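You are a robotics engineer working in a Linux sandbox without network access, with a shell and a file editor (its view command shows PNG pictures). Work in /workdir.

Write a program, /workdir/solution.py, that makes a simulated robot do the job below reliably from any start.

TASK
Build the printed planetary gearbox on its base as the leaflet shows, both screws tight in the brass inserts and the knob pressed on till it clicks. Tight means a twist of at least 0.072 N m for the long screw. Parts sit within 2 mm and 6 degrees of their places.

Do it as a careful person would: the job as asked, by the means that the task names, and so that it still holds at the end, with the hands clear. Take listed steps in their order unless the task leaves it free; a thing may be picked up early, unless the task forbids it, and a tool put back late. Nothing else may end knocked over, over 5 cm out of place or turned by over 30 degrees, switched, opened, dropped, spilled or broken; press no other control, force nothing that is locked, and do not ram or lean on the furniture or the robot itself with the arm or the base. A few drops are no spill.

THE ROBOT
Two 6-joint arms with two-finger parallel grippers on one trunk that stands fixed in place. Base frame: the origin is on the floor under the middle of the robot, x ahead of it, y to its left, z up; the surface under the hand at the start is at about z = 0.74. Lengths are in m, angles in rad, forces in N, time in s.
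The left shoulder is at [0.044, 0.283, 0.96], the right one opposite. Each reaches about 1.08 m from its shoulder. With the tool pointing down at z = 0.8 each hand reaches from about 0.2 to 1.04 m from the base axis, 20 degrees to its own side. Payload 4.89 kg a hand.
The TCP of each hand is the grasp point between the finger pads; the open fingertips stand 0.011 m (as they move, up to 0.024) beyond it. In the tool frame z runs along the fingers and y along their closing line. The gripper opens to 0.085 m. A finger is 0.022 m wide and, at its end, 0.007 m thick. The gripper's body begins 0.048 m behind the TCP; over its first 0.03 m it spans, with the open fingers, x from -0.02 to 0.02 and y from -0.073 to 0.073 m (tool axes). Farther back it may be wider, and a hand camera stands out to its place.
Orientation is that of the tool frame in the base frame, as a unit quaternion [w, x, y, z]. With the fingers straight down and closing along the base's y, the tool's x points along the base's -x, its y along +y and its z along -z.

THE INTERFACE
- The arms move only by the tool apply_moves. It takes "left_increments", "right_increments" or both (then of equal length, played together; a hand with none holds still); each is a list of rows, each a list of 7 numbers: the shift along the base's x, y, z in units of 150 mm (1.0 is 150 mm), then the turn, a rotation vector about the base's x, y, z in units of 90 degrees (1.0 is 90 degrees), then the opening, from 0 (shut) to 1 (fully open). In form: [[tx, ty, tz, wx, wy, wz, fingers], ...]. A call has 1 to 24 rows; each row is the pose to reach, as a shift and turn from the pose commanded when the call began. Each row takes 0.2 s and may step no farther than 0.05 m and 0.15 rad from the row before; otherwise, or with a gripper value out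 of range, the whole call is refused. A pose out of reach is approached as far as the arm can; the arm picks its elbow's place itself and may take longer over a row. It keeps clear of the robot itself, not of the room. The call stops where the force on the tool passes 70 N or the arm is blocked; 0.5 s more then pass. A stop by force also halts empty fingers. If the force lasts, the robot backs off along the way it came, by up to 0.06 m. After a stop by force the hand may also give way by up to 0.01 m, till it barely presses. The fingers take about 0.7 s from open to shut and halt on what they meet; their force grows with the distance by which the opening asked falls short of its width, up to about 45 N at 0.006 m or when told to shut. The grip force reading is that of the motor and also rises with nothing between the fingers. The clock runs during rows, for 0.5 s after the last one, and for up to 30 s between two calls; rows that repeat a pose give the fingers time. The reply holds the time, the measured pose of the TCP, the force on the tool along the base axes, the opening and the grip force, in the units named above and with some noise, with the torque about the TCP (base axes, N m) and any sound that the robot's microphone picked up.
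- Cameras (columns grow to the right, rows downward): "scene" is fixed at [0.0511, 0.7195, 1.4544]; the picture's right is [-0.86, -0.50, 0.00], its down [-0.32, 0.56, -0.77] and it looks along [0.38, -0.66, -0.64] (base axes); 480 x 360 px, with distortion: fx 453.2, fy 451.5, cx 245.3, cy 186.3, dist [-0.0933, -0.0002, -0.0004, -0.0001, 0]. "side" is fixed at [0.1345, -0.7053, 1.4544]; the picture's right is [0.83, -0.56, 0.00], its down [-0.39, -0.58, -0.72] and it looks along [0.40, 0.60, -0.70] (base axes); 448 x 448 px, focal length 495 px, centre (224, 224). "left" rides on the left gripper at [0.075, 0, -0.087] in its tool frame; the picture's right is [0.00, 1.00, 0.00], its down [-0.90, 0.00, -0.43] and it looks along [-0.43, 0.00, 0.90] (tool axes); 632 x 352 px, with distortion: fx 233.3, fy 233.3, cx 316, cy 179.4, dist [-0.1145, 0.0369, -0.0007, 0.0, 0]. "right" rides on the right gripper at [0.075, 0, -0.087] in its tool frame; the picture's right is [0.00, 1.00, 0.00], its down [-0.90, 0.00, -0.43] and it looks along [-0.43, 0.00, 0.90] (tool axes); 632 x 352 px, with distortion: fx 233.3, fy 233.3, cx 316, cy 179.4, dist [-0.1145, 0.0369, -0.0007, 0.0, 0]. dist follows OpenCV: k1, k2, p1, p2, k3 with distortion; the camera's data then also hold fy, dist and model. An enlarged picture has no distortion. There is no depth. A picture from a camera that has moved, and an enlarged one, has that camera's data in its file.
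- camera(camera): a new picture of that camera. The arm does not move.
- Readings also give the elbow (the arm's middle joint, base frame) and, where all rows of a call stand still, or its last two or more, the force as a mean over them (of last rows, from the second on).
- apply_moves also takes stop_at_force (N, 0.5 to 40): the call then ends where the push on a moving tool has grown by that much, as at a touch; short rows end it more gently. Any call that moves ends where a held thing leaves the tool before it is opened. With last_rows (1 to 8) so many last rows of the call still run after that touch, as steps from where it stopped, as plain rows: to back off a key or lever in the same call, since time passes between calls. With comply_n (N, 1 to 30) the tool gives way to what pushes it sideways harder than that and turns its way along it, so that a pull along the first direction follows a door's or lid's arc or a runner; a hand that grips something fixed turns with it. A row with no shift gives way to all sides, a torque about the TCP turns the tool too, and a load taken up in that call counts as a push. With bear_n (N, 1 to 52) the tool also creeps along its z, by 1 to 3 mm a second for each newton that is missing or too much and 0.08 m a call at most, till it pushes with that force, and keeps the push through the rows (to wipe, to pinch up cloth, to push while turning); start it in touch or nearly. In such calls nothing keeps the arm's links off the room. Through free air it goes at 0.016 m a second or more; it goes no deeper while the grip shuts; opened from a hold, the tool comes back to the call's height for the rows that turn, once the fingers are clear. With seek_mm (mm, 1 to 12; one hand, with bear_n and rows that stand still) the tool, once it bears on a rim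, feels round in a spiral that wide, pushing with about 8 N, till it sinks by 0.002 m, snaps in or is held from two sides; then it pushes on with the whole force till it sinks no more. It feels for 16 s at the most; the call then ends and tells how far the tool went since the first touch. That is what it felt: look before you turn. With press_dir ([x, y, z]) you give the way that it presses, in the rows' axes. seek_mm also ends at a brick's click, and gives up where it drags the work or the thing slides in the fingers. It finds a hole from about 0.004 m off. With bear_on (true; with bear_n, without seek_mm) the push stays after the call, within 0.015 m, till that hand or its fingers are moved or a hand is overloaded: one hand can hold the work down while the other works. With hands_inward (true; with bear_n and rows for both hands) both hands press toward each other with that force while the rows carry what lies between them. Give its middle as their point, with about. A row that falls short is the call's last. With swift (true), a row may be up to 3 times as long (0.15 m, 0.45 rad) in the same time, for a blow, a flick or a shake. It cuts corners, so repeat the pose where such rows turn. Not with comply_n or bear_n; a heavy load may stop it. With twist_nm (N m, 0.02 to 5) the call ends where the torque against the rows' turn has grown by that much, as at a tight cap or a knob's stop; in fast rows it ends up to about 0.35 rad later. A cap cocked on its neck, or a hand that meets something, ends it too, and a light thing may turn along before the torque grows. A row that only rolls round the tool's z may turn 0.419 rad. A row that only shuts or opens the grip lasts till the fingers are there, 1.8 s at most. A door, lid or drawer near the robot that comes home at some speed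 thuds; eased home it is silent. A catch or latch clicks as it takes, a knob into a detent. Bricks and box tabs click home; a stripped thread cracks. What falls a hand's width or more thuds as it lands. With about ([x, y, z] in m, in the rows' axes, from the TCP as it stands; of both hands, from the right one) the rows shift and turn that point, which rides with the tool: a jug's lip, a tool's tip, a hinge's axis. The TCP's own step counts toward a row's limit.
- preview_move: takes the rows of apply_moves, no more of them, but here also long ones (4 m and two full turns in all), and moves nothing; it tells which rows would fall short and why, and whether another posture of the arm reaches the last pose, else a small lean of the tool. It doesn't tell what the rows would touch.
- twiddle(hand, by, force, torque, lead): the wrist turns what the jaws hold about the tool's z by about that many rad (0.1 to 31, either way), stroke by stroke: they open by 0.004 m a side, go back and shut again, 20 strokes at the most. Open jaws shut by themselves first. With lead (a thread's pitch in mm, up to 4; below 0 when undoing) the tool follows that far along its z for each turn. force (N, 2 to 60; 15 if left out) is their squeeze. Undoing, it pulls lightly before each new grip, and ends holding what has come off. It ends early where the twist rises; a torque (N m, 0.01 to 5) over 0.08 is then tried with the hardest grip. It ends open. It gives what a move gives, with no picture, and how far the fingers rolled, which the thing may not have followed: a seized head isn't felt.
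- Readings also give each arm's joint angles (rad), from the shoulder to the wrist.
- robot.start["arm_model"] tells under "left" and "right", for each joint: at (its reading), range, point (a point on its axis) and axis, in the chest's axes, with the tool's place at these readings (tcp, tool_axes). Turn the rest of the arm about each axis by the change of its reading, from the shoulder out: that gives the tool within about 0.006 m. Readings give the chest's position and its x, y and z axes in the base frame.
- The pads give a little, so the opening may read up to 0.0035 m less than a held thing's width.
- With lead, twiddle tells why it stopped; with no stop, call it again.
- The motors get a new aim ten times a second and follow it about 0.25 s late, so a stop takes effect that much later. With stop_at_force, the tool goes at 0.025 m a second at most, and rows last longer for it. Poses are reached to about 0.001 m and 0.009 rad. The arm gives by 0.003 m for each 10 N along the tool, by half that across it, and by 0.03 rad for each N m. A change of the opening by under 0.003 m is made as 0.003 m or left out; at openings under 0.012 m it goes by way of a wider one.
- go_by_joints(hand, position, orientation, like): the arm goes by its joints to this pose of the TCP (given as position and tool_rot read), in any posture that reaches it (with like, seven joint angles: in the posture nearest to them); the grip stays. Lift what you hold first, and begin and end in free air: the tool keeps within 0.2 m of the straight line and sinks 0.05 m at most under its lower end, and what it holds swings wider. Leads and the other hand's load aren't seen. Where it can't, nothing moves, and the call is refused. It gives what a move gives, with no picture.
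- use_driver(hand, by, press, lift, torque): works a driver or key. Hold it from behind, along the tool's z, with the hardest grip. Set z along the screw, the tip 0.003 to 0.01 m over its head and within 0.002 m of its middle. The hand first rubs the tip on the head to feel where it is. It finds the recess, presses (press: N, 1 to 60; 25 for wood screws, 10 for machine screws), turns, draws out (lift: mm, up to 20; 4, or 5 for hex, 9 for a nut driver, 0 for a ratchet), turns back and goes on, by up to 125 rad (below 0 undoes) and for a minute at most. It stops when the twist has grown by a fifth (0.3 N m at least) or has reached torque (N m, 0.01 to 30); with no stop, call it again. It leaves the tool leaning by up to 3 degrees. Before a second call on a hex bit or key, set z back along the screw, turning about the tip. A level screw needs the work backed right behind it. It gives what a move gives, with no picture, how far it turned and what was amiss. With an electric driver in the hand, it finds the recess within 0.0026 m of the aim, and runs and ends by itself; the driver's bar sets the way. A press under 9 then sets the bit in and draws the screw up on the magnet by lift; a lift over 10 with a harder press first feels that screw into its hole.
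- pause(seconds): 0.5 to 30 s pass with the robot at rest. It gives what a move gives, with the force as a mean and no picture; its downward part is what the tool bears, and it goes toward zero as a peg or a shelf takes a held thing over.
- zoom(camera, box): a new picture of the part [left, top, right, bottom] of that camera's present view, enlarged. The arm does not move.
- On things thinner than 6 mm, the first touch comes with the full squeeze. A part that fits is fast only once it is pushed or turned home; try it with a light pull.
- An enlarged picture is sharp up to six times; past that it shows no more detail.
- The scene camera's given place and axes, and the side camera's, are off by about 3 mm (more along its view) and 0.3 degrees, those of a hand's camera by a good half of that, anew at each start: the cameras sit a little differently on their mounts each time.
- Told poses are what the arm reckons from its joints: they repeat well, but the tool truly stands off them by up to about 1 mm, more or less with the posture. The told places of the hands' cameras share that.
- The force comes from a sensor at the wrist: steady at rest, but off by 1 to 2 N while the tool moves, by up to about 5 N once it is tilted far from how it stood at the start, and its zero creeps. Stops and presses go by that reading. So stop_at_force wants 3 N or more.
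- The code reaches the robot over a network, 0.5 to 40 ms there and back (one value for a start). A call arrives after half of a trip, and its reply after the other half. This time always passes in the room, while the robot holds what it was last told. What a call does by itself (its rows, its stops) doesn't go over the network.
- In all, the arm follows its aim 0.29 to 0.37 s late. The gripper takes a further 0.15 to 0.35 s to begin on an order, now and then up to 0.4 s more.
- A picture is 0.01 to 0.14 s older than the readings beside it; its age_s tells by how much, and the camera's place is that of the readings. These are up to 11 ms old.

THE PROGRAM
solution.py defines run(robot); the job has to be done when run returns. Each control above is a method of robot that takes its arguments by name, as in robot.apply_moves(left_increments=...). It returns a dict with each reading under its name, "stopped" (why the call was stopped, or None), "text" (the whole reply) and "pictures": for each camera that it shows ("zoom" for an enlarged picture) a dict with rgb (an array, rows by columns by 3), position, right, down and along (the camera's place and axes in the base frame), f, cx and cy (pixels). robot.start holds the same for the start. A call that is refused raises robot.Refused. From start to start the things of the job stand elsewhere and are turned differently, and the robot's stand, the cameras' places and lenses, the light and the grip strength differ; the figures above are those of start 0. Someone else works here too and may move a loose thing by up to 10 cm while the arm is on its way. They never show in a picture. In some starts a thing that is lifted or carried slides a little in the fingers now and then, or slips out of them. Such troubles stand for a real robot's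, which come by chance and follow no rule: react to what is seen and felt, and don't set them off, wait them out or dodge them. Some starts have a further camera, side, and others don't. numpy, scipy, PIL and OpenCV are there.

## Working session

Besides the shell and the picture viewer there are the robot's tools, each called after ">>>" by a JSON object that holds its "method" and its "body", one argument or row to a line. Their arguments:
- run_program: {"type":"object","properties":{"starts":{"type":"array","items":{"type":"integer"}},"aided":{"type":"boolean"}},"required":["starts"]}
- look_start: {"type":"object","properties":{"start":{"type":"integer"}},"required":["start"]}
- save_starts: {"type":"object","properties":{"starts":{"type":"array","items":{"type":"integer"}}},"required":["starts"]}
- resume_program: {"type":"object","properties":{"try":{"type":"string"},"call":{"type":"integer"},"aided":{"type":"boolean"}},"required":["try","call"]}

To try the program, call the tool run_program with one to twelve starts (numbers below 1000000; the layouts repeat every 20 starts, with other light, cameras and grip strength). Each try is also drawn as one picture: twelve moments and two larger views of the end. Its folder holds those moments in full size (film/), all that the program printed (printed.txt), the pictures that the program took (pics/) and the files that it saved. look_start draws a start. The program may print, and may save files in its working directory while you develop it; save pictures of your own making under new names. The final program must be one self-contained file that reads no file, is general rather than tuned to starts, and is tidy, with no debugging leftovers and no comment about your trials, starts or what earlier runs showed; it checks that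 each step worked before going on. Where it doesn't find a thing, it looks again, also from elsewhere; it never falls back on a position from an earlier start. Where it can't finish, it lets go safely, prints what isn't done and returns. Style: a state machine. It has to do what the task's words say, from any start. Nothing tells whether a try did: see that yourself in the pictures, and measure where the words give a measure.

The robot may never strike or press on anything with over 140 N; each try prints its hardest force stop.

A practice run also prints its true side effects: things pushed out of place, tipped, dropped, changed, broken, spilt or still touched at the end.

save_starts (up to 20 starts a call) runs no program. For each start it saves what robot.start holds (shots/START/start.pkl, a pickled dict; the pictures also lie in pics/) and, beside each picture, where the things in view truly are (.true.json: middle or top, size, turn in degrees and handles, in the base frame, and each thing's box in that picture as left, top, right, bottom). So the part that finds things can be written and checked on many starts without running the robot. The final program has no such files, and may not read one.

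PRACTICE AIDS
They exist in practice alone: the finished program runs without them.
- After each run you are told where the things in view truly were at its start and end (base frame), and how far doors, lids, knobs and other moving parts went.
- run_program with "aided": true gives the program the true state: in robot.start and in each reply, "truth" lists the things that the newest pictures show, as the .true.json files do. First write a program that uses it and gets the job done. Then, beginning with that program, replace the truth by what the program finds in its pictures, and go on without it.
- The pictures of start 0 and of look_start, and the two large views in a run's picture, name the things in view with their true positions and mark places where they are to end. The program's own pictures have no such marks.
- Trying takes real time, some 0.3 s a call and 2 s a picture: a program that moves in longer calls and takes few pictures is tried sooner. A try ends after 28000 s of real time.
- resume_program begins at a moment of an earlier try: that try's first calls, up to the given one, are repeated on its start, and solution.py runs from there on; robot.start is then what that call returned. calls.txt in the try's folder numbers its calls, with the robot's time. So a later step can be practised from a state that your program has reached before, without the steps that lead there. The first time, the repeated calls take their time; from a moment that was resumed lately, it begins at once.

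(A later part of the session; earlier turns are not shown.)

```bash
cd /workdir; for n in 139 140 142; do echo "=== $n"; grep -v "^      \|^    [a-z_]* *#" runs/036_start$n/log.txt | cut -c1-200 | head -120; done
```

```text
=== 139
/workdir/runs/036_start139
== survey [the bearing in the base] call 0 t=0 real 0 cpu 0
    <genexpr>      #23 [ 424.66 -363.84  738.76] yaw   88.6 tilt  0.5 share 0.83  moved  1.66 -0.84 -1.24
    <genexpr>      #23 [ 424.66 -363.45  738.77] yaw   88.8 tilt  0.4 share 0.83  moved  1.66 -0.45 -1.23
    <genexpr>      #23 [ 422.89 -360.03  738.75] yaw   -0.9 tilt  0.6 share 0.50  moved -0.11  2.97 -1.25
    base [ 423.15   17.78  740.00] yaw  173.4 tilt  0.0
    block [ 424.79 -363.46  740.00] yaw   88.7 tilt  0.0
    rack [ 344.60 -200.54  740.00] yaw -100.1 tilt  0.0
    board [ 379.97  169.07  740.00] yaw   89.8 tilt  0.0
    dowel [ 353.84 -148.86  746.00] yaw -100.1 tilt  0.0
    dowel [ 347.68 -183.31  746.00] yaw -100.1 tilt  0.0
    screw [ 341.52 -217.77  746.00] yaw -100.1 tilt  0.0
    screw [ 335.36 -252.22  746.00] yaw -100.1 tilt  0.0
    bearing [ 407.79  106.99  753.00] yaw   89.8 tilt  0.0
    bearing [ 351.79  107.15  753.00] yaw   89.8 tilt  0.0
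    driver [ 424.66 -363.84  738.76] yaw   88.6 tilt  0.5
    output carrier [ 420.03 -171.42  740.00] yaw  101.8 tilt  0.0
    middle carrier [ 432.74 -260.43  740.00] yaw  110.6 tilt  0.0
    planet [ 273.61  -46.24  740.00] yaw   -0.0 tilt  0.0
    planet [ 471.58  167.98  740.00] yaw    0.0 tilt  0.0
    planet [ 533.51  -43.51  740.00] yaw    0.0 tilt  0.0
    planet [ 489.42  271.86  740.00] yaw    0.0 tilt  0.0
    planet [ 284.57  119.77  740.00] yaw   -0.0 tilt  0.0
    planet [ 395.60  145.10  746.00] yaw    0.0 tilt  0.0
    ring [ 588.86  133.81  740.00] yaw   83.0 tilt  0.0
    ring [ 564.00  258.51  740.00] yaw   23.2 tilt  0.0
    sun gear [ 621.89 -148.30  740.00] yaw   -0.0 tilt  0.0
    cover [ 611.92  -49.54  750.00] yaw   -2.3 tilt  0.0
    knob [ 561.74   48.25  740.00] yaw    0.0 tilt  0.0
    mount right [ 1.1338  2.789  -0.9757  1.0231  2.8514 -0.9812  2.0286]
    mount left [-0.382   1.1641 -3.4365 -0.253   0.9959 -0.2459  1.6903]
== choose [dowel 1] call 46 t=126 real 276 cpu 59
    plan left [ 353.84 -148.86  822.42] yaw  -10.1 tilt  0.0 part [ 353.84 -148.86  746.00] yaw -100.1 tilt  0.0
== pick [dowel 1] call 46 t=126 real 276 cpu 60
== carry [dowel 1] call 56 t=144 real 298 cpu 60
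== insert [dowel 1] call 59 t=148 real 304 cpu 60
== release [dowel 1] call 62 t=156 real 317 cpu 61
== check [dowel 1] call 64 t=160 real 321 cpu 61
== choose [dowel 2] call 66 t=161 real 323 cpu 61
    plan left [ 347.68 -183.31  822.42] yaw  -10.1 tilt  0.0 part [ 347.68 -183.31  746.00] yaw -100.1 tilt  0.0
== pick [dowel 2] call 66 t=161 real 323 cpu 61
== carry [dowel 2] call 75 t=176 real 339 cpu 61
== insert [dowel 2] call 78 t=179 real 346 cpu 62
== release [dowel 2] call 81 t=188 real 356 cpu 62
== check [dowel 2] call 83 t=192 real 359 cpu 62
== choose [the lower ring] call 85 t=193 real 362 cpu 62
    plan left [ 588.86  133.81  767.48] yaw   -7.0 tilt  0.0 part [ 588.86  133.81  740.00] yaw   83.0 tilt  0.0
== pick [the lower ring] call 85 t=193 real 362 cpu 62
== carry [the lower ring] call 94 t=207 real 381 cpu 62
DROP at [ 456.01   41.00  790.18] yaw   83.4 tilt  0.2
the lower ring: it is not clear how it sits in the fingers
== recover [the lower ring] call 99 t=221 real 404 cpu 63
== carry [the lower ring] call 102 t=225 real 409 cpu 63
the lower ring: it is not clear how it sits in the fingers
== recover [the lower ring] call 104 t=227 real 413 cpu 63
== carry [the lower ring] call 107 t=230 real 418 cpu 63
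the lower ring: it is not clear how it sits in the fingers
== recover [the lower ring] call 109 t=232 real 422 cpu 64
== set_down [the lower ring] call 112 t=236 real 428 cpu 64
== choose [the lower ring] call 116 t=247 real 444 cpu 64
    plan left [ 489.00 -111.00  767.48] yaw  -30.1 tilt  0.0 part [ 489.00 -111.00  740.00] yaw   59.9 tilt  0.0
== pick [the lower ring] call 116 t=247 real 444 cpu 64
the lower ring: it is not where it was
== recover [the lower ring] call 120 t=251 real 462 cpu 72
== choose [the lower ring] call 124 t=264 real 472 cpu 72
== search [the lower ring] call 124 t=264 real 473 cpu 72
the lower ring: it is not to be seen
== recover [the lower ring] call 161 t=359 real 612 cpu 119
== choose [the lower ring] call 165 t=373 real 622 cpu 119
== search [the lower ring] call 165 t=373 real 622 cpu 119
the lower ring: it is not to be seen
== recover [the lower ring] call 237 t=670 real 1106 cpu 319
== choose [the lower ring] call 241 t=688 real 1119 cpu 319
== search [the lower ring] call 241 t=688 real 1119 cpu 319
the lower ring: it is not to be seen
== recover [the lower ring] call 313 t=968 real 1563 cpu 501
== choose [the lower ring] call 317 t=984 real 1573 cpu 501
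== search [the lower ring] call 317 t=984 real 1573 cpu 501
the lower ring: it is not to be seen
== give_up [the lower ring] call 352 t=1084 real 1727 cpu 560
== finish [the lower ring] call 356 t=1100 real 1740 cpu 560
== report [the lower ring] call 357 t=1106 real 1744 cpu 560
Not done: the lower ring; the upper ring; the cover; screw 1; screw 2
END index 2 calls 357 real 1744 cpu 560 mem 362 
=== 140
/workdir/runs/036_start140
== survey [the bearing in the base] call 0 t=0 real 0 cpu 0
    <genexpr>      #23 [ 530.36 -368.84  739.76] yaw   88.4 tilt  0.6 share 0.79  moved  1.36  1.16 -0.24
    <genexpr>      #23 [ 530.36 -368.84  739.76] yaw   88.4 tilt  0.6 share 0.79  moved  1.36  1.16 -0.24
    <genexpr>      #23 [ 526.42 -369.24  739.95] yaw   -0.6 tilt  0.4 share 0.49  moved -2.58  0.76 -0.05
    base [ 397.12   -2.56  740.00] yaw   71.1 tilt  0.0
    block [ 530.24 -369.02  740.00] yaw   88.6 tilt  0.0
    rack [ 329.61 -221.66  740.00] yaw  -80.8 tilt  0.0
    board [ 329.96  169.28  740.00] yaw   90.0 tilt  0.0
    dowel [ 321.18 -169.85  746.00] yaw  -80.8 tilt  0.0
    dowel [ 326.80 -204.39  746.00] yaw  -80.8 tilt  0.0
    screw [ 332.43 -238.94  746.00] yaw  -80.8 tilt  0.0
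    screw [ 338.05 -273.48  746.00] yaw  -80.8 tilt  0.0
    bearing [ 358.01  107.30  753.00] yaw   90.0 tilt  0.0
    bearing [ 302.01  107.26  753.00] yaw   90.0 tilt  0.0
    driver [ 530.36 -368.84  739.76] yaw   88.4 tilt  0.6
    output carrier [ 256.69  -88.38  740.00] yaw   55.4 tilt  0.0
    middle carrier [ 532.32 -257.06  740.00] yaw  105.4 tilt  0.0
    planet [ 237.33   -7.49  740.00] yaw   -0.0 tilt  0.0
    planet [ 492.86  -28.78  740.00] yaw    0.0 tilt  0.0
    planet [ 554.81   -5.09  740.00] yaw   -0.0 tilt  0.0
    planet [ 419.30  368.07  740.00] yaw   -0.0 tilt  0.0
    planet [ 216.06  141.82  740.00] yaw    0.0 tilt  0.0
    planet [ 327.93  324.15  740.00] yaw   -0.0 tilt  0.0
    ring [ 516.25  251.25  740.00] yaw   59.2 tilt  0.0
    ring [ 453.83  155.08  740.00] yaw   43.1 tilt  0.0
    sun gear [ 454.86 -278.17  740.00] yaw   -0.0 tilt  0.0
    cover [ 413.29 -166.44  750.00] yaw   72.5 tilt  0.0
    knob [ 510.58 -101.38  740.00] yaw    0.0 tilt  0.0
    mount right [ 2.267   0.1573 -1.0546  3.6548 -4.0093  1.2825  2.6281]
    mount left [-0.1066  0.5174 -3.4756 -0.8482  2.3317  0.6735  1.0746]
== choose [dowel 1] call 46 t=130 real 268 cpu 61
    plan left [ 321.18 -169.85  822.42] yaw  -20.8 tilt  0.0 part [ 321.18 -169.85  746.00] yaw  -80.8 tilt  0.0
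== pick [dowel 1] call 46 t=130 real 269 cpu 61
== carry [dowel 1] call 55 t=147 real 288 cpu 62
== insert [dowel 1] call 58 t=151 real 294 cpu 62
== release [dowel 1] call 63 t=162 real 309 cpu 62
== check [dowel 1] call 65 t=166 real 312 cpu 62
== choose [dowel 2] call 67 t=167 real 315 cpu 62
    plan left [ 326.80 -204.39  822.42] yaw  -35.8 tilt  0.0 part [ 326.80 -204.39  746.00] yaw  -80.8 tilt  0.0
== pick [dowel 2] call 67 t=167 real 315 cpu 62
== carry [dowel 2] call 76 t=182 real 333 cpu 63
DROP at [ 331.30 -195.08  821.32] yaw  -80.8 tilt  0.1
dowel 2: it slipped out of the fingers
== recover [dowel 2] call 79 t=187 real 339 cpu 63
== choose [dowel 2] call 83 t=193 real 344 cpu 63
== search [dowel 2] call 83 t=193 real 344 cpu 63
== choose [dowel 2] call 114 t=255 real 426 cpu 77
    plan right [ 279.20 -175.60  787.37] yaw   83.1 tilt  3.8 part [ 287.62 -106.36  742.41] yaw   83.1 tilt 68.2
== pick [dowel 2] call 114 t=255 real 429 cpu 80
== carry [dowel 2] call 126 t=280 real 457 cpu 80
dowel 2: the gearbox is not where it was
== recover [dowel 2] call 130 t=286 real 470 cpu 81
    <genexpr>      #137 [ 396.45   -2.94  740.00] yaw   71.0 tilt  0.0 share 0.90  moved -0.74 -0.54  0.00
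    <genexpr>      #137 [ 396.45   -2.94  740.00] yaw   71.0 tilt  0.0 share 0.90  moved -0.74 -0.54  0.00
    <genexpr>      #137 [ 396.46   -2.95  740.00] yaw  161.0 tilt  0.0 share 0.42  moved -0.73 -0.55  0.00
    <genexpr>      #137 [ 396.45   -2.95  740.00] yaw  -19.0 tilt  0.0 share 0.42  moved -0.73 -0.54  0.00
== carry [dowel 2] call 137 t=296 real 499 cpu 92
dowel 2: the gearbox is not where it was
== recover [dowel 2] call 140 t=312 real 522 cpu 93
    <genexpr>      #147 [ 396.32   -2.95  740.00] yaw   71.0 tilt  0.0 share 0.89  moved -0.13 -0.00 -0.00
    <genexpr>      #147 [ 396.32   -2.95  740.00] yaw   71.0 tilt  0.0 share 0.89  moved -0.13 -0.00 -0.00
    <genexpr>      #147 [ 396.33   -2.94  740.00] yaw  161.0 tilt  0.0 share 0.43  moved -0.12  0.00 -0.00
    <genexpr>      #147 [ 396.32   -2.96  740.00] yaw  -18.8 tilt  0.0 share 0.43  moved -0.13 -0.01 -0.00
== carry [dowel 2] call 147 t=322 real 548 cpu 106
dowel 2: the gearbox is not where it was
== recover [dowel 2] call 150 t=339 real 566 cpu 106
    <genexpr>      #157 [ 396.32   -2.94  740.00] yaw   71.0 tilt  0.0 share 0.88  moved  0.00  0.00  0.00
    <genexpr>      #157 [ 396.32   -2.94  740.00] yaw   71.0 tilt  0.0 share 0.88  moved  0.00  0.00  0.00
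    <genexpr>      #157 [ 396.35   -2.93  740.00] yaw  160.9 tilt  0.0 share 0.43  moved  0.04  0.01  0.00
    <genexpr>      #157 [ 396.35   -2.94  740.00] yaw  -19.0 tilt  0.0 share 0.43  moved  0.03  0.01 -0.00
== carry [dowel 2] call 157 t=349 real 588 cpu 116
dowel 2: the gearbox is not where it was
== recover [dowel 2] call 160 t=362 real 602 cpu 116
    <genexpr>      #167 [ 396.47   -2.95  740.00] yaw   70.9 tilt  0.0 share 0.87  moved  0.15 -0.01 -0.00
    <genexpr>      #167 [ 396.47   -2.95  740.00] yaw   70.9 tilt  0.0 share 0.87  moved  0.15 -0.01 -0.00
    <genexpr>      #167 [ 396.46   -2.95  740.00] yaw  161.1 tilt  0.0 share 0.42  moved  0.14 -0.01 -0.00
    <genexpr>      #167 [ 396.46   -2.96  740.00] yaw  -18.9 tilt  0.0 share 0.42  moved  0.14 -0.01 -0.00
== carry [dowel 2] call 167 t=372 real 625 cpu 127
dowel 2: the gearbox is not where it was
== recover [dowel 2] call 170 t=387 real 638 cpu 127
    <genexpr>      #177 [ 396.45   -2.89  740.00] yaw   71.0 tilt  0.0 share 0.90  moved -0.02  0.06 -0.00
    <genexpr>      #177 [ 396.45   -2.89  740.00] yaw   71.0 tilt  0.0 share 0.90  moved -0.02  0.06 -0.00
    <genexpr>      #177 [ 396.46   -2.89  740.00] yaw  161.0 tilt  0.0 share 0.41  moved -0.02  0.07 -0.00
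    <genexpr>      #177 [ 396.45   -2.89  740.00] yaw  -18.9 tilt  0.0 share 0.41  moved -0.02  0.07 -0.00
== carry [dowel 2] call 177 t=397 real 661 cpu 138
dowel 2: the gearbox is not where it was
== recover [dowel 2] call 180 t=411 real 676 cpu 138
    <genexpr>      #187 [ 396.36   -2.98  740.00] yaw   70.9 tilt  0.0 share 0.86  moved -0.10 -0.09  0.00
    <genexpr>      #187 [ 396.36   -2.98  740.00] yaw   70.9 tilt  0.0 share 0.86  moved -0.10 -0.09  0.00
    <genexpr>      #187 [ 396.38   -2.96  740.00] yaw  161.0 tilt  0.0 share 0.43  moved -0.08 -0.07  0.00
    <genexpr>      #187 [ 396.37   -2.96  740.00] yaw  -19.0 tilt  0.0 share 0.42  moved -0.08 -0.07  0.00
== carry [dowel 2] call 187 t=421 real 703 cpu 148
dowel 2: the gearbox is not where it was
== recover [dowel 2] call 190 t=436 real 721 cpu 149
    <genexpr>      #197 [ 396.43   -2.99  740.00] yaw   71.0 tilt  0.0 share 0.90  moved  0.07 -0.02 -0.00
    <genexpr>      #197 [ 396.43   -2.99  740.00] yaw   71.0 tilt  0.0 share 0.90  moved  0.07 -0.02 -0.00
    <genexpr>      #197 [ 396.44   -3.01  740.00] yaw  161.1 tilt  0.0 share 0.41  moved  0.08 -0.03 -0.00
    <genexpr>      #197 [ 396.43   -3.00  740.00] yaw  -18.9 tilt  0.0 share 0.42  moved  0.08 -0.03 -0.00
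== carry [dowel 2] call 197 t=446 real 749 cpu 159
dowel 2: the gearbox is not where it was
== give_up [dowel 2] call 200 t=460 real 770 cpu 160
== finish [dowel 2] call 208 t=478 real 795 cpu 160
== report [dowel 2] call 209 t=483 real 801 cpu 160
Not done: dowel 2; the lower ring; the upper ring; the cover; screw 1; screw 2
END index 1 calls 209 real 801 cpu 160 mem 396 
=== 142
/workdir/runs/036_start142
== survey [the bearing in the base] call 0 t=0 real 0 cpu 0
    <genexpr>      #23 [ 503.97 -391.97  741.58] yaw   96.7 tilt  0.5 share 0.83  moved  1.47  2.03  1.58
    <genexpr>      #23 [ 503.88 -392.05  741.59] yaw   96.6 tilt  0.4 share 0.83  moved  1.38  1.95  1.59
    <genexpr>      #23 [ 503.68 -395.69  741.50] yaw    6.1 tilt  0.7 share 0.52  moved  1.18 -1.69  1.50
    base [ 433.61  -63.21  740.00] yaw   91.6 tilt  0.0
    block [ 504.19 -392.89  740.00] yaw   96.7 tilt  0.0
    rack [ 387.23 -222.46  740.00] yaw  -89.6 tilt  0.0
    board [ 389.17  107.00  740.00] yaw   83.6 tilt  0.0
    dowel [ 386.84 -169.96  746.00] yaw  -89.6 tilt  0.0
    dowel [ 387.10 -204.96  746.00] yaw  -89.6 tilt  0.0
    screw [ 387.36 -239.96  746.00] yaw  -89.6 tilt  0.0
    screw [ 387.62 -274.96  746.00] yaw  -89.6 tilt  0.0
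    bearing [ 410.06   42.25  753.00] yaw   83.6 tilt  0.0
    bearing [ 354.41   48.52  753.00] yaw   83.6 tilt  0.0
    driver [ 503.97 -391.97  741.58] yaw   96.7 tilt  0.5
    output carrier [ 601.30  -44.68  740.00] yaw   56.6 tilt  0.0
    middle carrier [ 303.54  -43.29  740.00] yaw   58.7 tilt  0.0
    planet [ 284.53    5.59  740.00] yaw   -0.0 tilt  0.0
    planet [ 351.62  -82.48  740.00] yaw    0.0 tilt  0.0
    planet [ 506.83  213.64  740.00] yaw    0.0 tilt  0.0
    planet [ 545.99  -28.76  740.00] yaw    0.0 tilt  0.0
    planet [ 496.16  263.46  740.00] yaw    0.0 tilt  0.0
    planet [ 388.51  115.10  746.00] yaw    0.0 tilt  0.0
    ring [ 305.21  261.64  740.00] yaw   56.7 tilt  0.0
    ring [ 545.04   39.65  740.00] yaw   86.2 tilt  0.0
    sun gear [ 434.61 -288.32  740.00] yaw    0.0 tilt  0.0
    cover [ 459.80 -223.92  750.00] yaw   91.7 tilt  0.0
    knob [ 569.97 -131.18  740.00] yaw   -0.0 tilt  0.0
    mount right [ 0.8406 -2.1119  0.327   0.1046 -1.6982 -1.2908  1.7525]
    mount left [-0.244   0.8168 -2.1376 -0.7034  0.2668 -0.1019  1.8107]
== choose [dowel 1] call 46 t=122 real 237 cpu 53
    plan left [ 386.84 -169.96  822.42] yaw  -14.6 tilt  0.0 part [ 386.84 -169.96  746.00] yaw  -89.6 tilt  0.0
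== pick [dowel 1] call 46 t=122 real 238 cpu 53
== carry [dowel 1] call 55 t=139 real 256 cpu 53
DROP at [ 391.36 -146.04  821.15] yaw  -89.6 tilt  0.1
dowel 1: it slipped out of the fingers
== recover [dowel 1] call 58 t=144 real 262 cpu 53
== choose [dowel 1] call 62 t=150 real 268 cpu 53
== search [dowel 1] call 62 t=150 real 268 cpu 53
== choose [dowel 1] call 68 t=159 real 280 cpu 55
    plan left [ 460.21 -143.72  765.80] yaw  167.2 tilt  3.1 part [ 388.87 -127.55  742.50] yaw  167.2 tilt 90.0
== pick [dowel 1] call 68 t=159 real 293 cpu 68
== carry [dowel 1] call 79 t=196 real 327 cpu 70
dowel 1: the gearbox is not where it was
== recover [dowel 1] call 83 t=207 real 345 cpu 71
    <genexpr>      #90 [ 433.57  -63.32  740.00] yaw   91.8 tilt  0.0 share 0.83  moved -0.04 -0.11  0.00
    <genexpr>      #90 [ 433.57  -63.32  740.00] yaw   91.8 tilt  0.0 share 0.83  moved -0.04 -0.11  0.00
    <genexpr>      #90 [ 433.57  -63.32  740.00] yaw -178.4 tilt  0.0 share 0.49  moved -0.03 -0.11  0.00
    <genexpr>      #90 [ 433.56  -63.32  740.00] yaw    1.7 tilt  0.0 share 0.48  moved -0.05 -0.11  0.00
== carry [dowel 1] call 90 t=219 real 371 cpu 80
dowel 1: the gearbox is not where it was
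== recover [dowel 1] call 93 t=234 real 389 cpu 81
    <genexpr>      #100 [ 433.52  -63.17  740.00] yaw   91.6 tilt  0.0 share 0.85  moved -0.05  0.15 -0.00
    <genexpr>      #100 [ 433.52  -63.17  740.00] yaw   91.6 tilt  0.0 share 0.85  moved -0.05  0.15 -0.00
    <genexpr>      #100 [ 433.52  -63.16  740.00] yaw -178.4 tilt  0.0 share 0.49  moved -0.05  0.16 -0.00
    <genexpr>      #100 [ 433.52  -63.14  740.00] yaw    1.8 tilt  0.0 share 0.48  moved -0.05  0.18 -0.00
== carry [dowel 1] call 100 t=245 real 419 cpu 90
dowel 1: the gearbox is not where it was
== recover [dowel 1] call 103 t=260 real 442 cpu 91
    <genexpr>      #110 [ 433.61  -63.06  740.00] yaw   91.6 tilt  0.0 share 0.86  moved  0.09  0.11 -0.00
    <genexpr>      #110 [ 433.61  -63.06  740.00] yaw   91.6 tilt  0.0 share 0.86  moved  0.09  0.11 -0.00
    <genexpr>      #110 [ 433.60  -63.05  740.00] yaw -178.5 tilt  0.0 share 0.48  moved  0.09  0.13 -0.00
    <genexpr>      #110 [ 433.61  -63.02  740.00] yaw    1.7 tilt  0.0 share 0.47  moved  0.10  0.15 -0.00
== carry [dowel 1] call 110 t=271 real 473 cpu 103
dowel 1: the gearbox is not where it was
== recover [dowel 1] call 113 t=288 real 495 cpu 104
    <genexpr>      #120 [ 433.68  -63.43  740.00] yaw   91.7 tilt  0.0 share 0.87  moved  0.07 -0.37 -0.00
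    <genexpr>      #120 [ 433.68  -63.43  740.00] yaw   91.7 tilt  0.0 share 0.87  moved  0.07 -0.37 -0.00
    <genexpr>      #120 [ 433.71  -63.44  740.00] yaw    1.9 tilt  0.0 share 0.49  moved  0.10 -0.38  0.00
    <genexpr>      #120 [ 433.70  -63.45  740.00] yaw -178.5 tilt  0.0 share 0.49  moved  0.10 -0.39 -0.00
== carry [dowel 1] call 120 t=300 real 519 cpu 113
dowel 1: the gearbox is not where it was
== recover [dowel 1] call 123 t=314 real 537 cpu 114
    <genexpr>      #130 [ 433.70  -63.30  740.00] yaw   91.7 tilt  0.0 share 0.83  moved  0.02  0.13 -0.00
    <genexpr>      #130 [ 433.70  -63.30  740.00] yaw   91.7 tilt  0.0 share 0.83  moved  0.02  0.13 -0.00
    <genexpr>      #130 [ 433.71  -63.30  740.00] yaw -178.4 tilt  0.0 share 0.49  moved  0.03  0.13 -0.00
    <genexpr>      #130 [ 433.71  -63.29  740.00] yaw    1.7 tilt  0.0 share 0.49  moved  0.03  0.14 -0.00
== carry [dowel 1] call 130 t=325 real 559 cpu 123
dowel 1: the gearbox is not where it was
== recover [dowel 1] call 133 t=339 real 573 cpu 123
    <genexpr>      #140 [ 433.61  -63.18  740.00] yaw   91.7 tilt  0.0 share 0.86  moved -0.09  0.12 -0.00
    <genexpr>      #140 [ 433.61  -63.18  740.00] yaw   91.7 tilt  0.0 share 0.86  moved -0.09  0.12 -0.00
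    <genexpr>      #140 [ 433.60  -63.16  740.00] yaw -178.4 tilt  0.0 share 0.48  moved -0.09  0.14 -0.00
    <genexpr>      #140 [ 433.62  -63.15  740.00] yaw    1.7 tilt  0.0 share 0.49  moved -0.08  0.15 -0.00
== carry [dowel 1] call 140 t=350 real 595 cpu 132
dowel 1: the gearbox is not where it was
== recover [dowel 1] call 143 t=364 real 609 cpu 133
    <genexpr>      #150 [ 433.74  -63.28  740.00] yaw   91.7 tilt  0.0 share 0.86  moved  0.14 -0.09 -0.00
    <genexpr>      #150 [ 433.74  -63.28  740.00] yaw   91.7 tilt  0.0 share 0.86  moved  0.14 -0.09 -0.00
    <genexpr>      #150 [ 433.75  -63.26  740.00] yaw -178.4 tilt  0.0 share 0.49  moved  0.14 -0.08 -0.00
    <genexpr>      #150 [ 433.76  -63.24  740.00] yaw    1.7 tilt  0.0 share 0.49  moved  0.15 -0.06 -0.00
== carry [dowel 1] call 150 t=376 real 630 cpu 142
dowel 1: the gearbox is not where it was
== give_up [dowel 1] call 153 t=390 real 645 cpu 142
== finish [dowel 1] call 161 t=411 real 670 cpu 142
== report [dowel 1] call 163 t=420 real 679 cpu 142
Not done: dowel 1; dowel 2; the lower ring; the upper ring; the cover; screw 1; screw 2
END index 0 calls 163 real 679 cpu 142 mem 367 
```

```bash
cd /workdir; wc -l src/*.py; cat src/j_build.py
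```

```text
    94 src/a_head.py
   114 src/b_shape.py
   104 src/c_kinds.py
   347 src/d_view.py
   154 src/e_survey.py
   244 src/f_hand.py
   125 src/g_room.py
    40 src/h_steps.py
   268 src/i_bench.py
   615 src/j_build.py
  2105 total
# ---------------------------------------------------------------- the job

HOVER = 0.075
TOOTH = np.pi / 6
BIT = UP * 5 * MM      # the bit's point in the driver's frame
THREAD = 4 * MM        # how far a screw sinks until it is tight
PECKS = 9              # tries to get a part in before it is measured anew
PATIENCE = 9           # troubles in one step before the job is given up


def grip_styles(kind):
    """The ways in which the pads may lie on a thing, the plainest first: cost, and the tool in the thing's frame."""
    full, tip, styles = kind.middle[2] - kind.tips, tip_length(kind.width), []
    for angle in np.arange(-24, 25) * 0.125:
        margins = [0.011] + [margin for margin in (0.007, 0.0045, 0.003, 0.0016) if angle]
        for margin, side in sorted({(margin, side * (margin < 0.011)) for margin in margins for side in (-1, 1)}):
            depth = full if margin == 0.011 else min(full, margin)
            tool = pose(kind.middle) @ lean(angle) @ DOWN @ shift(side * (0.011 - margin), 0, depth - tip)
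            beyond = max(kind.tips - carry(tool, [(-0.011, 0, tip), (0.011, 0, tip)])[:, 2].min(), 0)
            if abs(angle) > 1.6:   # it will be put down and gripped anew in any case
                beyond = 5 * MM
            unseen = angle < 0 and not kind.stands   # the camera could not tell where a rod's end is
            styles.append((10 * abs(angle) + 0.6 * beyond / MM + 0.5 * (0.011 / margin - 1) + 3 * unseen, tool))
    return sorted(styles, key=lambda style: style[0])


def grip_frames(thing):
    """The thing's pose, turned about its axis in the ways in which the jaws can close on it."""
    kind, place = thing.kind, thing.place
    if kind in (RING, COVER, DRIVER):
        angles = np.arange(0, 2 * np.pi, kind.period if tilt_of(place) < 0.5 else np.pi / 2)
    else:
        angles = np.arange(24) * np.pi / 12 + np.arctan2(place[2, 1], place[2, 0]) * (tilt_of(place) > 0.01)
    return [frame for frame in (place @ spin(angle) for angle in angles) if abs(frame[2, 1]) < 0.4]


def grip_width(kind):
    return max(kind.width + (12 if kind.period else 8) * MM, 14 * MM)


def free_width(kind):
    return max(kind.width + 5 * MM, 12.5 * MM)


def drawn_back(tool, height):
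    return shift(z=height) @ tool @ shift(z=-0.05)


class Builder(Bench):
    """The state machine. Each state is a method that returns the name of the next state."""

    def __init__(self, robot):
        super().__init__(robot)
        self.index = 0
        self.troubles = 0
        self.part = None       # the thing being worked with
        self.approach = None   # the tool pose that grips it
        self.goal = None       # its pose when it is home
        self.early = 0.0       # how far above that the hand has to let it go
        self.entrance = None   # its pose just before it goes in
        self.failed = []       # hands and tool poses that did not work in this step
        self.slack_screws = []
        self.steadying = False

    @property
    def step(self):
        return STEPS[min(self.index, len(STEPS) - 1)]

    @property
    def sure(self):
        """The share of the part's edges that must agree with the pictures. If it is hard to find, less will do."""
        return self.part.kind.sure * max(1 - 0.1 * self.troubles, 0.7)

    def run(self, state="survey"):
        while state:
            try:
                state = getattr(self, state)()
            except (Trouble, self.robot.Refused) as trouble:
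                print(f"{self.step.name}: {trouble}")
                self.troubles += 1
                state = "recover" if self.troubles < PATIENCE else "give_up"

    # ------------------------------------------------------------ learning the table

    def survey(self):
        self.right.rise(max(SURVEY_HEIGHT - self.right.aim[2, 3], 0), 0.04)
        survey = self.take_survey(0.03 * (self.troubles % 3))
        bases, self.fixtures = survey.find(BASE), {}
        driver = self.find_driver(survey)
        self.find_fixtures(survey)
        if not bases or len(self.fixtures) < 3:
            raise Trouble("the base or a stand of the kit is not to be seen")
        self.base = Thing(BASE, bases[0])
        self.find_things(survey, driver, [])
        self.calibrate(self.right)
        for view in survey.views:
            view.correct(self.right.mount)
        self.find_things(survey, driver, [*CARRIERS, PLANET, RING, SUN, COVER, KNOB])
        self.calibrate(self.left)
        self.first_survey, self.first_room, self.troubles = survey, self.room, 0
        return "choose"

    def search(self):
        part, aside = self.part, 0.04 * (self.troubles % 3 == 2)
        if part.kind is DRIVER:
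            part.place = self.find_driver(self.take_survey(aside))
        else:
            part.place = self.hunt(part, aside, self.sure)
        part.lost = False
        return "choose"

    # ------------------------------------------------------------ taking a part

    def distrust(self, hand, tool):
        """The cost of trying again what has failed."""
        return sum(2 + 5 * (np.linalg.norm(tool - other) < 0.5) for failer, other in self.failed
                   if failer is hand and apart(tool, other) < 0.05)

    def best_grasp(self, thing, hands, near=None):
        """The cost, hand and tool pose of the best way to grip a thing."""
        relief, width, frames = self.relief(thing), grip_width(thing.kind), grip_frames(thing)
        seat = pointing_down(self.seat_of(self.step)[:3, 3] + UP * (thing.kind.tips + 0.024))
        handicaps = {hand: 2 * (hand is not self.hand) + (hand is self.left) + 20 * (not relief.allows(hand, seat))
                     for hand in hands}
        best = np.inf, None, None
        for style_cost, style in grip_styles(thing.kind):
            if style_cost > best[0]:
                break
            for frame, hand in itertools.product(frames, hands):
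                tool = frame @ style
                cost = style_cost + 10 * abs(frame[2, 1]) + handicaps[hand]
                if tool[2, 2] > -0.45 or cost > best[0]:
                    continue
                cost += hand.strain(tool) + self.distrust(hand, tool)
                cost += 0 if near is None else 8 * np.linalg.norm(tool - near)
                if cost < best[0] and hand.reaches(tool @ shift(z=-HOVER)) and relief.allows(hand, tool):
                    cost += max(relief.cramp(hand, tool @ shift(z=-back), width) for back in (0, 0.015, 0.04))
                    best = min(best, (cost, hand, tool), key=lambda option: option[0])
        return best

    def choose(self):
        """Picks the part for the step, and the hand and the grip that suit it best."""
        if self.index == len(STEPS):
            return "finish"
        kind = self.step.kind
        if not any(thing.kind is kind for thing in self.loose):
            self.loose.append(Thing(kind, shift(*self.base.top[:2], TABLE), lost=True))
        parts = [thing for thing in self.loose if thing.kind is kind]
        parts = [thing for thing in parts if thing.has_fallen] or parts
        self.part = next((thing for thing in parts if thing.lost), None)
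        if self.part:
            return "search"
        plans, hands = [], [self.right] if kind is DRIVER else [self.left, self.right]
        for thing in parts:
            flips = int(kind.either_way and tilt_of(thing.place) > 1.2)
            for thing.place in [thing.place] + [thing.place @ shift(z=kind.height) @ lean(np.pi)] * flips:
                plans.append((*self.best_grasp(thing, hands), thing, thing.place))
        _, hand, self.approach, self.part, self.part.place = min(plans, key=lambda plan: plan[0])
        if hand is None:
            self.part.lost = True
            raise Trouble("no hand reaches it")
        self.use(hand)
        return "pick"

    def measure_part(self):
        """Measures the part from above and from where the hand will come."""
        hand, part, kind = self.hand, self.part, self.part.kind
        is_tilted = tilt_of(part.place) > 0.2
        in_hole = not (kind.stands or is_tilted)
        blinds, relief = self.blinds() if in_hole else [], self.relief(part)
        margin = 0.7 * (kind.size if is_tilted else kind.width) + 0.015
        views = [self.look_at(part.top if in_hole else part.centre, hand.heading(self.approach), margin, blinds=blinds)]
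        self.travel(hand, self.approach @ shift(z=-HOVER))
        views.append(hand.look(part.middle, margin + min(kind.height, 0.08) / 6, blinds))
        if in_hole:
            found = locate(kind, views, part.place, doubts(5, 0.7, 0.02, 0.1 if kind.period else 0))
        elif kind.stands:
            doubt = doubts(5, 2, 0.3, 0.1) if is_tilted else doubts(5, 0.7, 0.3, 0.1 if kind.period else 0)
            found = locate(kind, views, part.place, doubt)
        else:
            found = trace(kind, views, relief, part.centre, np.arctan2(part.place[1, 2], part.place[0, 2]))
        if kind.stands and found.share < min(kind.sure + 0.15, PLAIN):
            other = rummage(kind, views, part.centre, relief.grounds(part.centre, kind.size / 2))
            found = other if other.beats(found) else found
        has_gone = kind.stands and fit(kind.shape, views[-1:], found.place, doubts(0.3, 0.3)).share < self.sure / 2
        if has_gone or found.share < self.sure or not self.is_unclaimed(part, carry(found.place, UP * kind.height / 2)):
            part.lost = True
            raise Trouble("it is not where it was")
        place = found.place
        part.place = upright(place @ pose(kind.middle)) @ pose(-kind.middle) if tilt_of(place) < 0.1 else place
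        if kind.teeth:
            part.place = to_tooth(kind, views, part.place)

    def pick(self):
        hand, part, kind = self.hand, self.part, self.part.kind
        hand.opening = grip_width(kind)
        self.failed.append((hand, self.approach))
        self.measure_part()
        self.failed.pop()
        tool = self.best_grasp(part, [hand], self.approach)[2]
        if tool is None or np.linalg.norm(tool - self.approach) > 0.5:
            raise Trouble("it does not lie as it seemed to")
        self.failed.append((hand, tool))
        if not kind.stands and tilt_of(part.place) > 1:
            tool = shift(z=-1.5 * MM) @ tool   # the fingertips must touch the ground to get under a rod's middle
        hull = carry(inverse(tool) @ part.place, kind.hull)
        near = tool @ shift(z=-min(tip_length(kind.width) - hull[:, 2].min() + 4 * MM, HOVER))
        if not hand.go(near):
            raise Trouble("the hand did not get to it")
        hand.settle(near, UP * tip_length(kind.width), 0.5 * MM)
        if not hand.go(shift(*(hand.aim - near)[:2, 3]) @ tool, step=3 * MM, stop_at_force=5):
            if np.linalg.norm((hand.tool - tool)[:3, 3]) > 1.8 * MM:
                raise Trouble("the fingers met something")
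        hand.set_fingers(kind.width - 3 * MM if kind is BEARING else 0)
        if not max(kind.width - 4 * MM, hand.opening + 1.5 * MM) < hand.width < kind.width + 2 * MM:
            part.lost = True
            raise Trouble("the fingers did not close on it")
        self.failed.pop()
        hand.take(part)
        hand.rise(0.04 if kind.stands else 0.075, 8 * MM)
        hand.measure_grasp()
        return "carry"

    # ------------------------------------------------------------ building it in

    def seat_of(self, step):
        if step.kind is DRIVER:
            return self.fixtures[BLOCK].place
        x, y = np.multiply(PINS[step.spot] if step.kind is PLANET else step.spot, MM)
        if step.kind is PLANET:
            x, y, _ = carry(inverse(self.base.place) @ self.last(*CARRIERS).place, (x, y, 0))
        return self.base.place @ shift(x, y, step.seat)

    def turns_at(self, step):
        """The poses at its seat that the step's part may take. Gears are turned so that their teeth mesh."""
        seat, kind = self.seat_of(step), step.kind
        first, pitch = 0, kind.period if kind in (RING, COVER, DRIVER) else np.pi / 24
        if kind in (PLANET, MIDDLE_CARRIER, SUN):
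            driven = yaw_of(inverse(self.base.place) @ self.last(*CARRIERS).place)
            first, pitch = (TOOTH / 2 - 2 * driven if kind is PLANET else 4 * driven), TOOTH
        return [seat @ spin(first + angle) for angle in np.arange(0, 2 * np.pi - 1e-6, pitch)]

    def best_goal(self, goals, slack, extra_cost):
        """Of poses for the held part the one that suits the hand best: cost, pose, and how early to let go."""
        hand, relief, best = self.hand, self.relief(), (np.inf, None, 0)
        for goal, early in itertools.product(goals, np.linspace(0, slack, 6)):
            tool = shift(z=early) @ goal @ inverse(hand.grasp)
            cost = hand.strain(tool) + 6 * early / slack + extra_cost(goal) + self.distrust(hand, tool)
            if cost < best[0] and hand.reaches(shift(z=0.1) @ tool) and relief.allows(hand, tool):
                cost += relief.cramp(hand, shift(z=0.5 * MM) @ tool, free_width(self.part.kind))
                best = min(best, (cost, goal, early), key=lambda option: option[0])
        return best

    def awkwardness(self, goal):
        """The middle carrier's pins are kept away from the dowels; the driver goes back as it stood."""
        if self.part.kind is MIDDLE_CARRIER:
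            return 8 * abs(wrap(yaw_of(inverse(self.base.place) @ goal) - np.pi / 4 - np.pi / 6, np.pi / 3))
        if self.part.kind is DRIVER:
            return 10 * abs(yaw_of(inverse(self.part.place) @ goal))
        return 0

    def measure_carrier(self, view):
        top, count = self.last(*CARRIERS), self.step.spot
        shape = top.kind.shape
        for pin in range(count):
            shape = shape.plus(PLANET.shape, np.r_[PINS[pin], 0] * MM + UP * (top.kind.height - 11 * MM))
        top.place = locate(top.kind, [view], top.place, doubts(2, 0.1, 0.002, 0.5), 2 * MM, shape).place
        for pin in range(count):
            self.built[pin - count].place = self.seat_of(STEPS[self.index - count + pin])

    def dowel_drift(self, view):
        """How far the dowels' tops stand from where they would if the dowels did not lean in their holes."""
        view.blinds += [thing.blind for thing in (self.base, *self.built) if thing.kind in (BASE, RING)]
        drifts = []
        for dowel in (thing for thing in self.built if thing.kind is DOWEL):
            found = fit(DOWEL.shape, [view], dowel.place, doubts(0.1, 0.3, 0.02), pivot=UP * 0.01)
            drifts.append((carry(found.place, UP * DOWEL.height) - dowel.top)[:2] * (found.share > DOWEL.sure))
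        return np.mean(drifts, axis=0)

    def measure_block(self):
        block = self.fixtures[BLOCK]
        found = locate(BLOCK, [self.hand.look_past(block.top, 0.07)], block.place, doubts(3, 0, 0, 0.04), 8 * MM)
< truncated lines 294-328 >
        pivot = pose((tool @ self.hand.grasp)[:3, 3])
        return pivot @ spin(angle) @ inverse(pivot) @ tool

    def insert(self):
        """Lowers the part. Where it is stopped, it is eased in or lifted a little and tried close by."""
        hand, step = self.hand, self.step
        above = self.entrance @ inverse(hand.grasp)
        hand.go(shift(z=max((hand.aim - above)[2, 3], 0)) @ above, step=0.02)
        if not hand.go(above, step=5 * MM, stop_at_force=5):
            raise Trouble("it met something on the way down")
        hand.settle(above, hand.grasp[:3, 3], 0.35 * MM)
        depth = self.early - (5 * MM if self.early == 0 or step.press else 2 * MM)
        home = aim = shift(*(hand.aim - above)[:2, 3], depth) @ self.goal @ inverse(hand.grasp)
        for attempt in range(PECKS):
            hand.go(aim, step=1.5 * MM, stop_at_force=5)
            enough = min(self.early + (1.3 + attempt) * MM, step.slack)
            if (hand.held - self.goal)[2, 3] < (step.slack + 0.15 * MM * attempt if step.press else enough):
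                return "release"
            if step.press and attempt % 2 == 0:
                hand.bear(10, 4)
                hand.go(hand.tool)
            elif step.twist and attempt % 2 == 0:
                leaning = shift(z=(hand.tool - aim)[2, 3] - 1 * MM) @ aim
                hand.play([self.turned(leaning, step.twist * np.sin(t)) for t in np.linspace(0, 2 * np.pi, 24)])
            else:
                hand.rise(3 * MM)
                angle, radius = 2.4 * attempt + self.troubles, (0.7 + 0.08 * attempt) * (1 + self.troubles / 5) * MM
                aside = shift(radius * np.cos(angle), radius * np.sin(angle))
                aim = aside @ self.turned(home, np.sin(2 * attempt) / 70)
                hand.go(shift(z=(hand.aim - aim)[2, 3]) @ aim)
        raise Trouble("it does not go in")

    def let_go(self, place):
        hand = self.hand
        hand.load.place, hand.load = place, None
        hand.set_fingers(free_width(self.part.kind))
        hand.rise(0.03, 8 * MM)

    def release(self):
        self.let_go(self.goal)
        return "press" if self.step.press else "check"

    def press(self):
        """Pushes the part home with the fingertips. A bearing stuck on its pocket's rim is stirred by its shaft."""
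        hand, part = self.hand, self.part
        hand.opening = 12.5 * MM
        down = pointing_down(part.top + UP * tip_length(hand.opening), hand.heading(hand.aim))
        hand.go(shift(z=0.03) @ down, shift(z=9 * MM) @ down, step=8 * MM)
        for radius in (1.5 * MM, 2.2 * MM, None):
            hand.go(shift(z=-5 * MM) @ down, step=1.5 * MM, stop_at_force=5)
            hand.bear(self.step.press)
            if part.kind is KNOB and "snap" not in hand.heard:
                hand.bear(50)
            if part.kind is KNOB or radius is None or (hand.tool - down)[2, 3] < 1.4 * MM:
                break
            hand.go(shift(z=6.5 * MM) @ down, step=4 * MM)
            if self.built:
                hand.set_fingers(0)
                hand.stir(radius)
                hand.set_fingers(12.5 * MM)
        hand.go(shift(z=0.03) @ down, step=0.01)
        return "check"

    def number_pins(self, carrier):
        """The last planet leaves the fingers the least room, so it gets the pin that is farthest from the dowels."""
        dowels, last_pin = [thing for thing in self.built if thing.kind is DOWEL], shift(*np.multiply(PINS[-1], MM))
        carrier.place = max((carrier.place @ spin(turns * carrier.kind.period) for turns in range(3)),
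                            key=lambda place: min(apart(place @ last_pin, dowel.place) for dowel in dowels))

    def check(self):
        """Makes sure that the part is home, from other sides too if the first look leaves a doubt."""
        hand, part, kind = self.hand, self.part, self.part.kind
        margin, blinds = 0.65 * kind.width + 0.015, self.blinds()
        play = 5 if kind is DRIVER else 1   # the driver may lean in its block
        doubt = doubts(0.3 * play ** 2, 3, 0.02, 0.3 if kind.period else 0)
        hand.rise(0.03)
        views = [hand.look(part.top, margin, blinds)]
        for yaw in (0.8, -0.8, None):
            place, share, _ = locate(kind, views, part.place, doubt, 2 * MM * play)
            is_low = abs((place - part.place)[2, 3]) < 1.6 * MM * play
            is_plain = len(views) > 1 or apart(place, part.place) < MM * play   # one view may take height for shift
            if share > 0.6 * kind.sure and is_low and is_plain and tilt_of(place) < 0.07:
                break
            if yaw is None:
                part.lost = True
                raise Trouble("it does not sit in its place")
            views.append(self.look_at(part.top, yaw, margin, 0.0, blinds))
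            doubt[:2] = 1 * MM * play
        if kind in (*CARRIERS, DRIVER):
            part.place = upright(place @ pose(kind.middle)) @ pose(-kind.middle)
        if kind is MIDDLE_CARRIER:
            self.number_pins(part)
        if kind is DRIVER:
            return "check_screws"
        if kind is SCREW:
            self.slack_screws.append(part)
        self.loose.remove(part)
        self.built.append(part)
        return "advance"

    def advance(self):
        self.index, self.troubles, self.failed = self.index + 1, 0, []
        self.left.heard = self.right.heard = ""
        return "choose"

    def lower_to(self, place, early=0.0):
        """Stands the held part at a pose and lets it go, unless something is in the way."""
        hand = self.hand
        tool = shift(z=early) @ place @ inverse(hand.grasp)
        self.failed.append((hand, tool))
        self.hover(hand, shift(z=0.02) @ tool)
        hand.go(shift(z=-2 * MM) @ tool, step=3 * MM, stop_at_force=4)
        if (hand.tool - tool)[2, 3] > 0.015:
            raise Trouble("there is something in the way")
        self.failed.pop()
        self.let_go(place)

    def set_down(self):
        """Puts the part on a free spot to be gripped anew: a rod lying, any other as upright as the hand can."""
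        hand, part = self.hand, self.part
        frame = hand.grasp @ spin(np.arctan2(-hand.grasp[1, 0], hand.grasp[1, 1]))
        leaning = np.arctan2(frame[2, 0], -frame[2, 2])
        tilts = np.arange(0, abs(leaning) + 0.01, 0.15) if part.kind.stands else [np.pi / 2]
        goals = [spin(yaw) @ lean(np.copysign(tilt, leaning)) @ inverse(frame) @ hand.grasp
                 for tilt in tilts for yaw in np.arange(12) * np.pi / 6]
        goals = [shift(z=TABLE - carry(goal, part.kind.hull)[:, 2].min()) @ goal for goal in goals]
        options = [self.best_goal([shift(*spot[:2]) @ goal for goal in goals], 5 * MM,
                                  lambda goal: 9 * (tilt_of(goal) + tilt_of(goal) ** 2))
                   for spot in self.relief().free_spots((0.42, 0.05 * hand.side), 4)]
        _, goal, early = min(enumerate(options), key=lambda option: option[0] + option[1][0])[1]
        if goal is None:
            raise Trouble("there is no place to put it down")
        self.lower_to(goal, early)
        part.lost, self.troubles = tilt_of(goal) > 0.2, self.troubles + 1
        return "choose" if self.troubles < PATIENCE else "give_up"

    # ------------------------------------------------------------ tightening

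    def withdraw_driver(self):
        hand = self.right
        self.hover(hand, shift(z=0.1) @ self.part.place @ inverse(hand.grasp))

    def steady(self):
        """Stands the left hand's shut fingers on the base plate, so that the driver cannot spin the gearbox."""
        hand, relief, options = self.left, self.relief(), []
        toward = unit((hand.shoulder - self.base.top) * (1, 1, 0) + (0, 0.3, 0))
        spots = carry(self.base.place, [(x * MM, y * MM, 0.01) for x in (-49, 49) for y in (-24, 0, 24)])
        for spot, heading, angle in itertools.product(spots, np.arange(24) * np.pi / 12, (0.5, 0.6, 0.75)):
            tool = pose(spot) @ spin(heading) @ lean(-angle) @ DOWN @ shift(-0.011, 0, -tip_length(0))
            away, handy = -spin(heading)[:3, 0] @ (spot - self.base.top), -spin(heading)[:3, 0] @ toward
            if away > 0.02 and handy > 0.2 and hand.reaches(drawn_back(tool, 0.06)) and relief.allows(hand, tool):
                cost = relief.cramp(hand, shift(z=2 * MM) @ tool, 0) + self.distrust(hand, tool)
                lever = min(apart(pose(spot), screw.place) for screw in self.slack_screws)
                options.append((cost - 40 * (away + lever) - 4 * handy + 3 * abs(angle - 0.6), tool))
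        if not options:
            raise Trouble("the left hand cannot hold the base")
        tool, hand.opening = min(options, key=lambda option: option[0])[1], FULL_WIDTH
        stance = inverse(self.base.place) @ tool
        self.withdraw_driver()
        self.steadying = True
        self.failed.append((hand, tool))
        self.hover(hand, drawn_back(tool, 0.06))
        self.measure_stack(hand)
        tool, hand.opening = self.base.place @ stance, 0
        if hand.go(drawn_back(tool, 0.01), shift(z=0.01) @ tool, step=0.01, stop_at_force=6):
            hand.go(shift(z=-5 * MM) @ tool, step=2 * MM, stop_at_force=5)
        if np.linalg.norm((hand.tool - tool)[:3, 3]) > 4 * MM:
            raise Trouble("the left hand did not get to the base plate")
        self.failed.pop()
        return "drive"

    def stop_steadying(self):
        if self.steadying:
            hand = self.left
            if self.right.load:
                self.withdraw_driver()
            hand.go(shift(z=0.01) @ hand.tool, drawn_back(hand.tool, 0.06), step=0.01)
            self.park(hand)
            self.steadying = False

    def run_screw(self, head):
        """Sets the bit in the recess and pushes, which starts the driver. Returns whether its clutch has clicked."""
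        hand = self.right
        hand.go(shift(z=-0.015) @ hand.aim, step=1.5 * MM, stop_at_force=4)
        hand.bear(6)
        hand.heard = ""
        if carry(hand.held, BIT)[2] > head[2] - 1.2 * MM:   # it stands on the head, so the recess must be felt for
            hand.go(shift(z=5 * MM) @ hand.tool)
            hand.read(self.robot.use_driver(hand=hand.name, by=60, press=14, lift=4, torque=0.3))
            hand.aim = hand.tool
            return "click" in hand.heard
        for force in (13, 14, 14, 14, 16, 18):
            hand.bear(force)
            if "click" in hand.heard:
                return carry(hand.held, BIT)[2] < head[2] - THREAD
        return False

    def draw_bit(self, idle_twist):
        """Draws the bit out. The twist that is left would wedge it in the recess, so that is rolled off first."""
        hand = self.right
        hand.go(hand.tool)
        for _ in range(8):
            if abs(hand.twist - idle_twist) < 0.06:
                break
            hand.go(self.turned(hand.aim, 0.06 * (hand.twist - idle_twist)))
        hand.rise(0.03, 0.01)

    def drive(self):
        """Tightens a screw. The driver's camera side is turned away from the hand that steadies."""
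        hand, screw = self.right, self.slack_screws[0]
        self.left.bear(22, bear_on=True)
        bearing = spin(yaw_of(pointing_down((0, 0, 0), np.pi / 2) @ hand.grasp)) @ pose(-BIT)
        self.hover(hand, pose(screw.top + UP * 0.03) @ bearing @ inverse(hand.grasp))
        hand.measure_grasp()
        self.measure_stack(hand)
        found = locate(SCREW, [hand.look_past(screw.top, 0.025)], screw.place, doubts(1, 0.3), 2 * MM, SCREW_HEAD)
        head = carry(found.place, UP * SCREW.height) if found.share > SCREW.sure else screw.top
        above = pose(head + UP * 5 * MM) @ bearing @ inverse(hand.grasp)
        if not hand.go(shift(z=0.02) @ above, above, step=5 * MM, stop_at_force=6):
            raise Trouble("the bit met something")
        hand.settle(above, carry(hand.grasp, BIT), 0.4 * MM)
        idle_twist = hand.twist
        is_tight = self.run_screw(head)
        self.draw_bit(idle_twist)
        if not is_tight:
            raise Trouble("the driver did not run the screw tight")
        self.slack_screws.remove(screw)
        if not self.slack_screws:
            self.stop_steadying()
        return "carry"

    def check_screws(self):
        """Makes sure, in slanting views from two sides, that both heads have come down on the cover."""
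        screws, blinds = [thing for thing in self.built if thing.kind is SCREW], [self.last(COVER).blind]
        self.hand.opening, views = FULL_WIDTH, []
        for yaw in (0.8, -0.8):
            self.look_at(self.last(SUN).top, yaw, 0.04, -0.01)
            self.measure_stack(self.hand)
            views.append([self.hand.look(screw.top, 0.02, blinds) for screw in screws])
        for screw, sights in zip(screws, zip(*views)):
            raised, sunk = (fit(SCREW_HEAD, sights, shift(z=-depth) @ screw.place, doubts(0.5, 0.7))
                            for depth in (0, THREAD))
            if raised.beats(sunk) and screw not in self.slack_screws:
                self.slack_screws.append(screw)
        if self.slack_screws:
            raise Trouble("a screw is not down")
        return "advance"

    # ------------------------------------------------------------ when things go wrong, and the end

    def back_off(self):
        """Gets the hands out of touch with the work."""
        hand, step = self.hand, self.step
        self.left.rest()
        self.right.rest()
        if hand.load:
            hand.rise(max(TABLE + step.seat + step.entry + 5 * MM - hand.held[2, 3], 0), 4 * MM)
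        else:
            hand.set_fingers(max(hand.opening, grip_width(step.kind)))
            hand.go(hand.aim @ shift(z=-0.04), step=0.01)
        self.stop_steadying()

    def recover(self):
        if self.first_survey is None:
            return "survey"
        self.back_off()
        block = self.fixtures[BLOCK]
        if self.base.lost:
            self.move_stack(self.find_anew(self.base, self.stack_shape(), self.deck().top))
        if block.lost:
            block.place = self.find_anew(block, BLOCK.shape, block.top)
        if self.hand.load:
            return "set_down" if self.troubles % 3 == 0 and self.part.kind.stands else "carry"
        return "choose"

    def give_up(self):
        """Puts what is held back where it came from, or else on a free spot."""
        if self.troubles > PATIENCE + 3:
            return "report"
        if self.first_survey is not None:
            self.back_off()
        if self.hand.load and self.troubles > PATIENCE:
            return "set_down"
        if self.hand.load:
            self.lower_to(self.part.place)
        return "finish"

    def finish(self):
        self.park(self.hand)
        return "report"

    def report(self):
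        left = [step.name for step in STEPS[self.index:]]
        print("Not done: " + "; ".join(left) if left else "The gearbox is built.")


def run(robot):
    Builder(robot).run()
```

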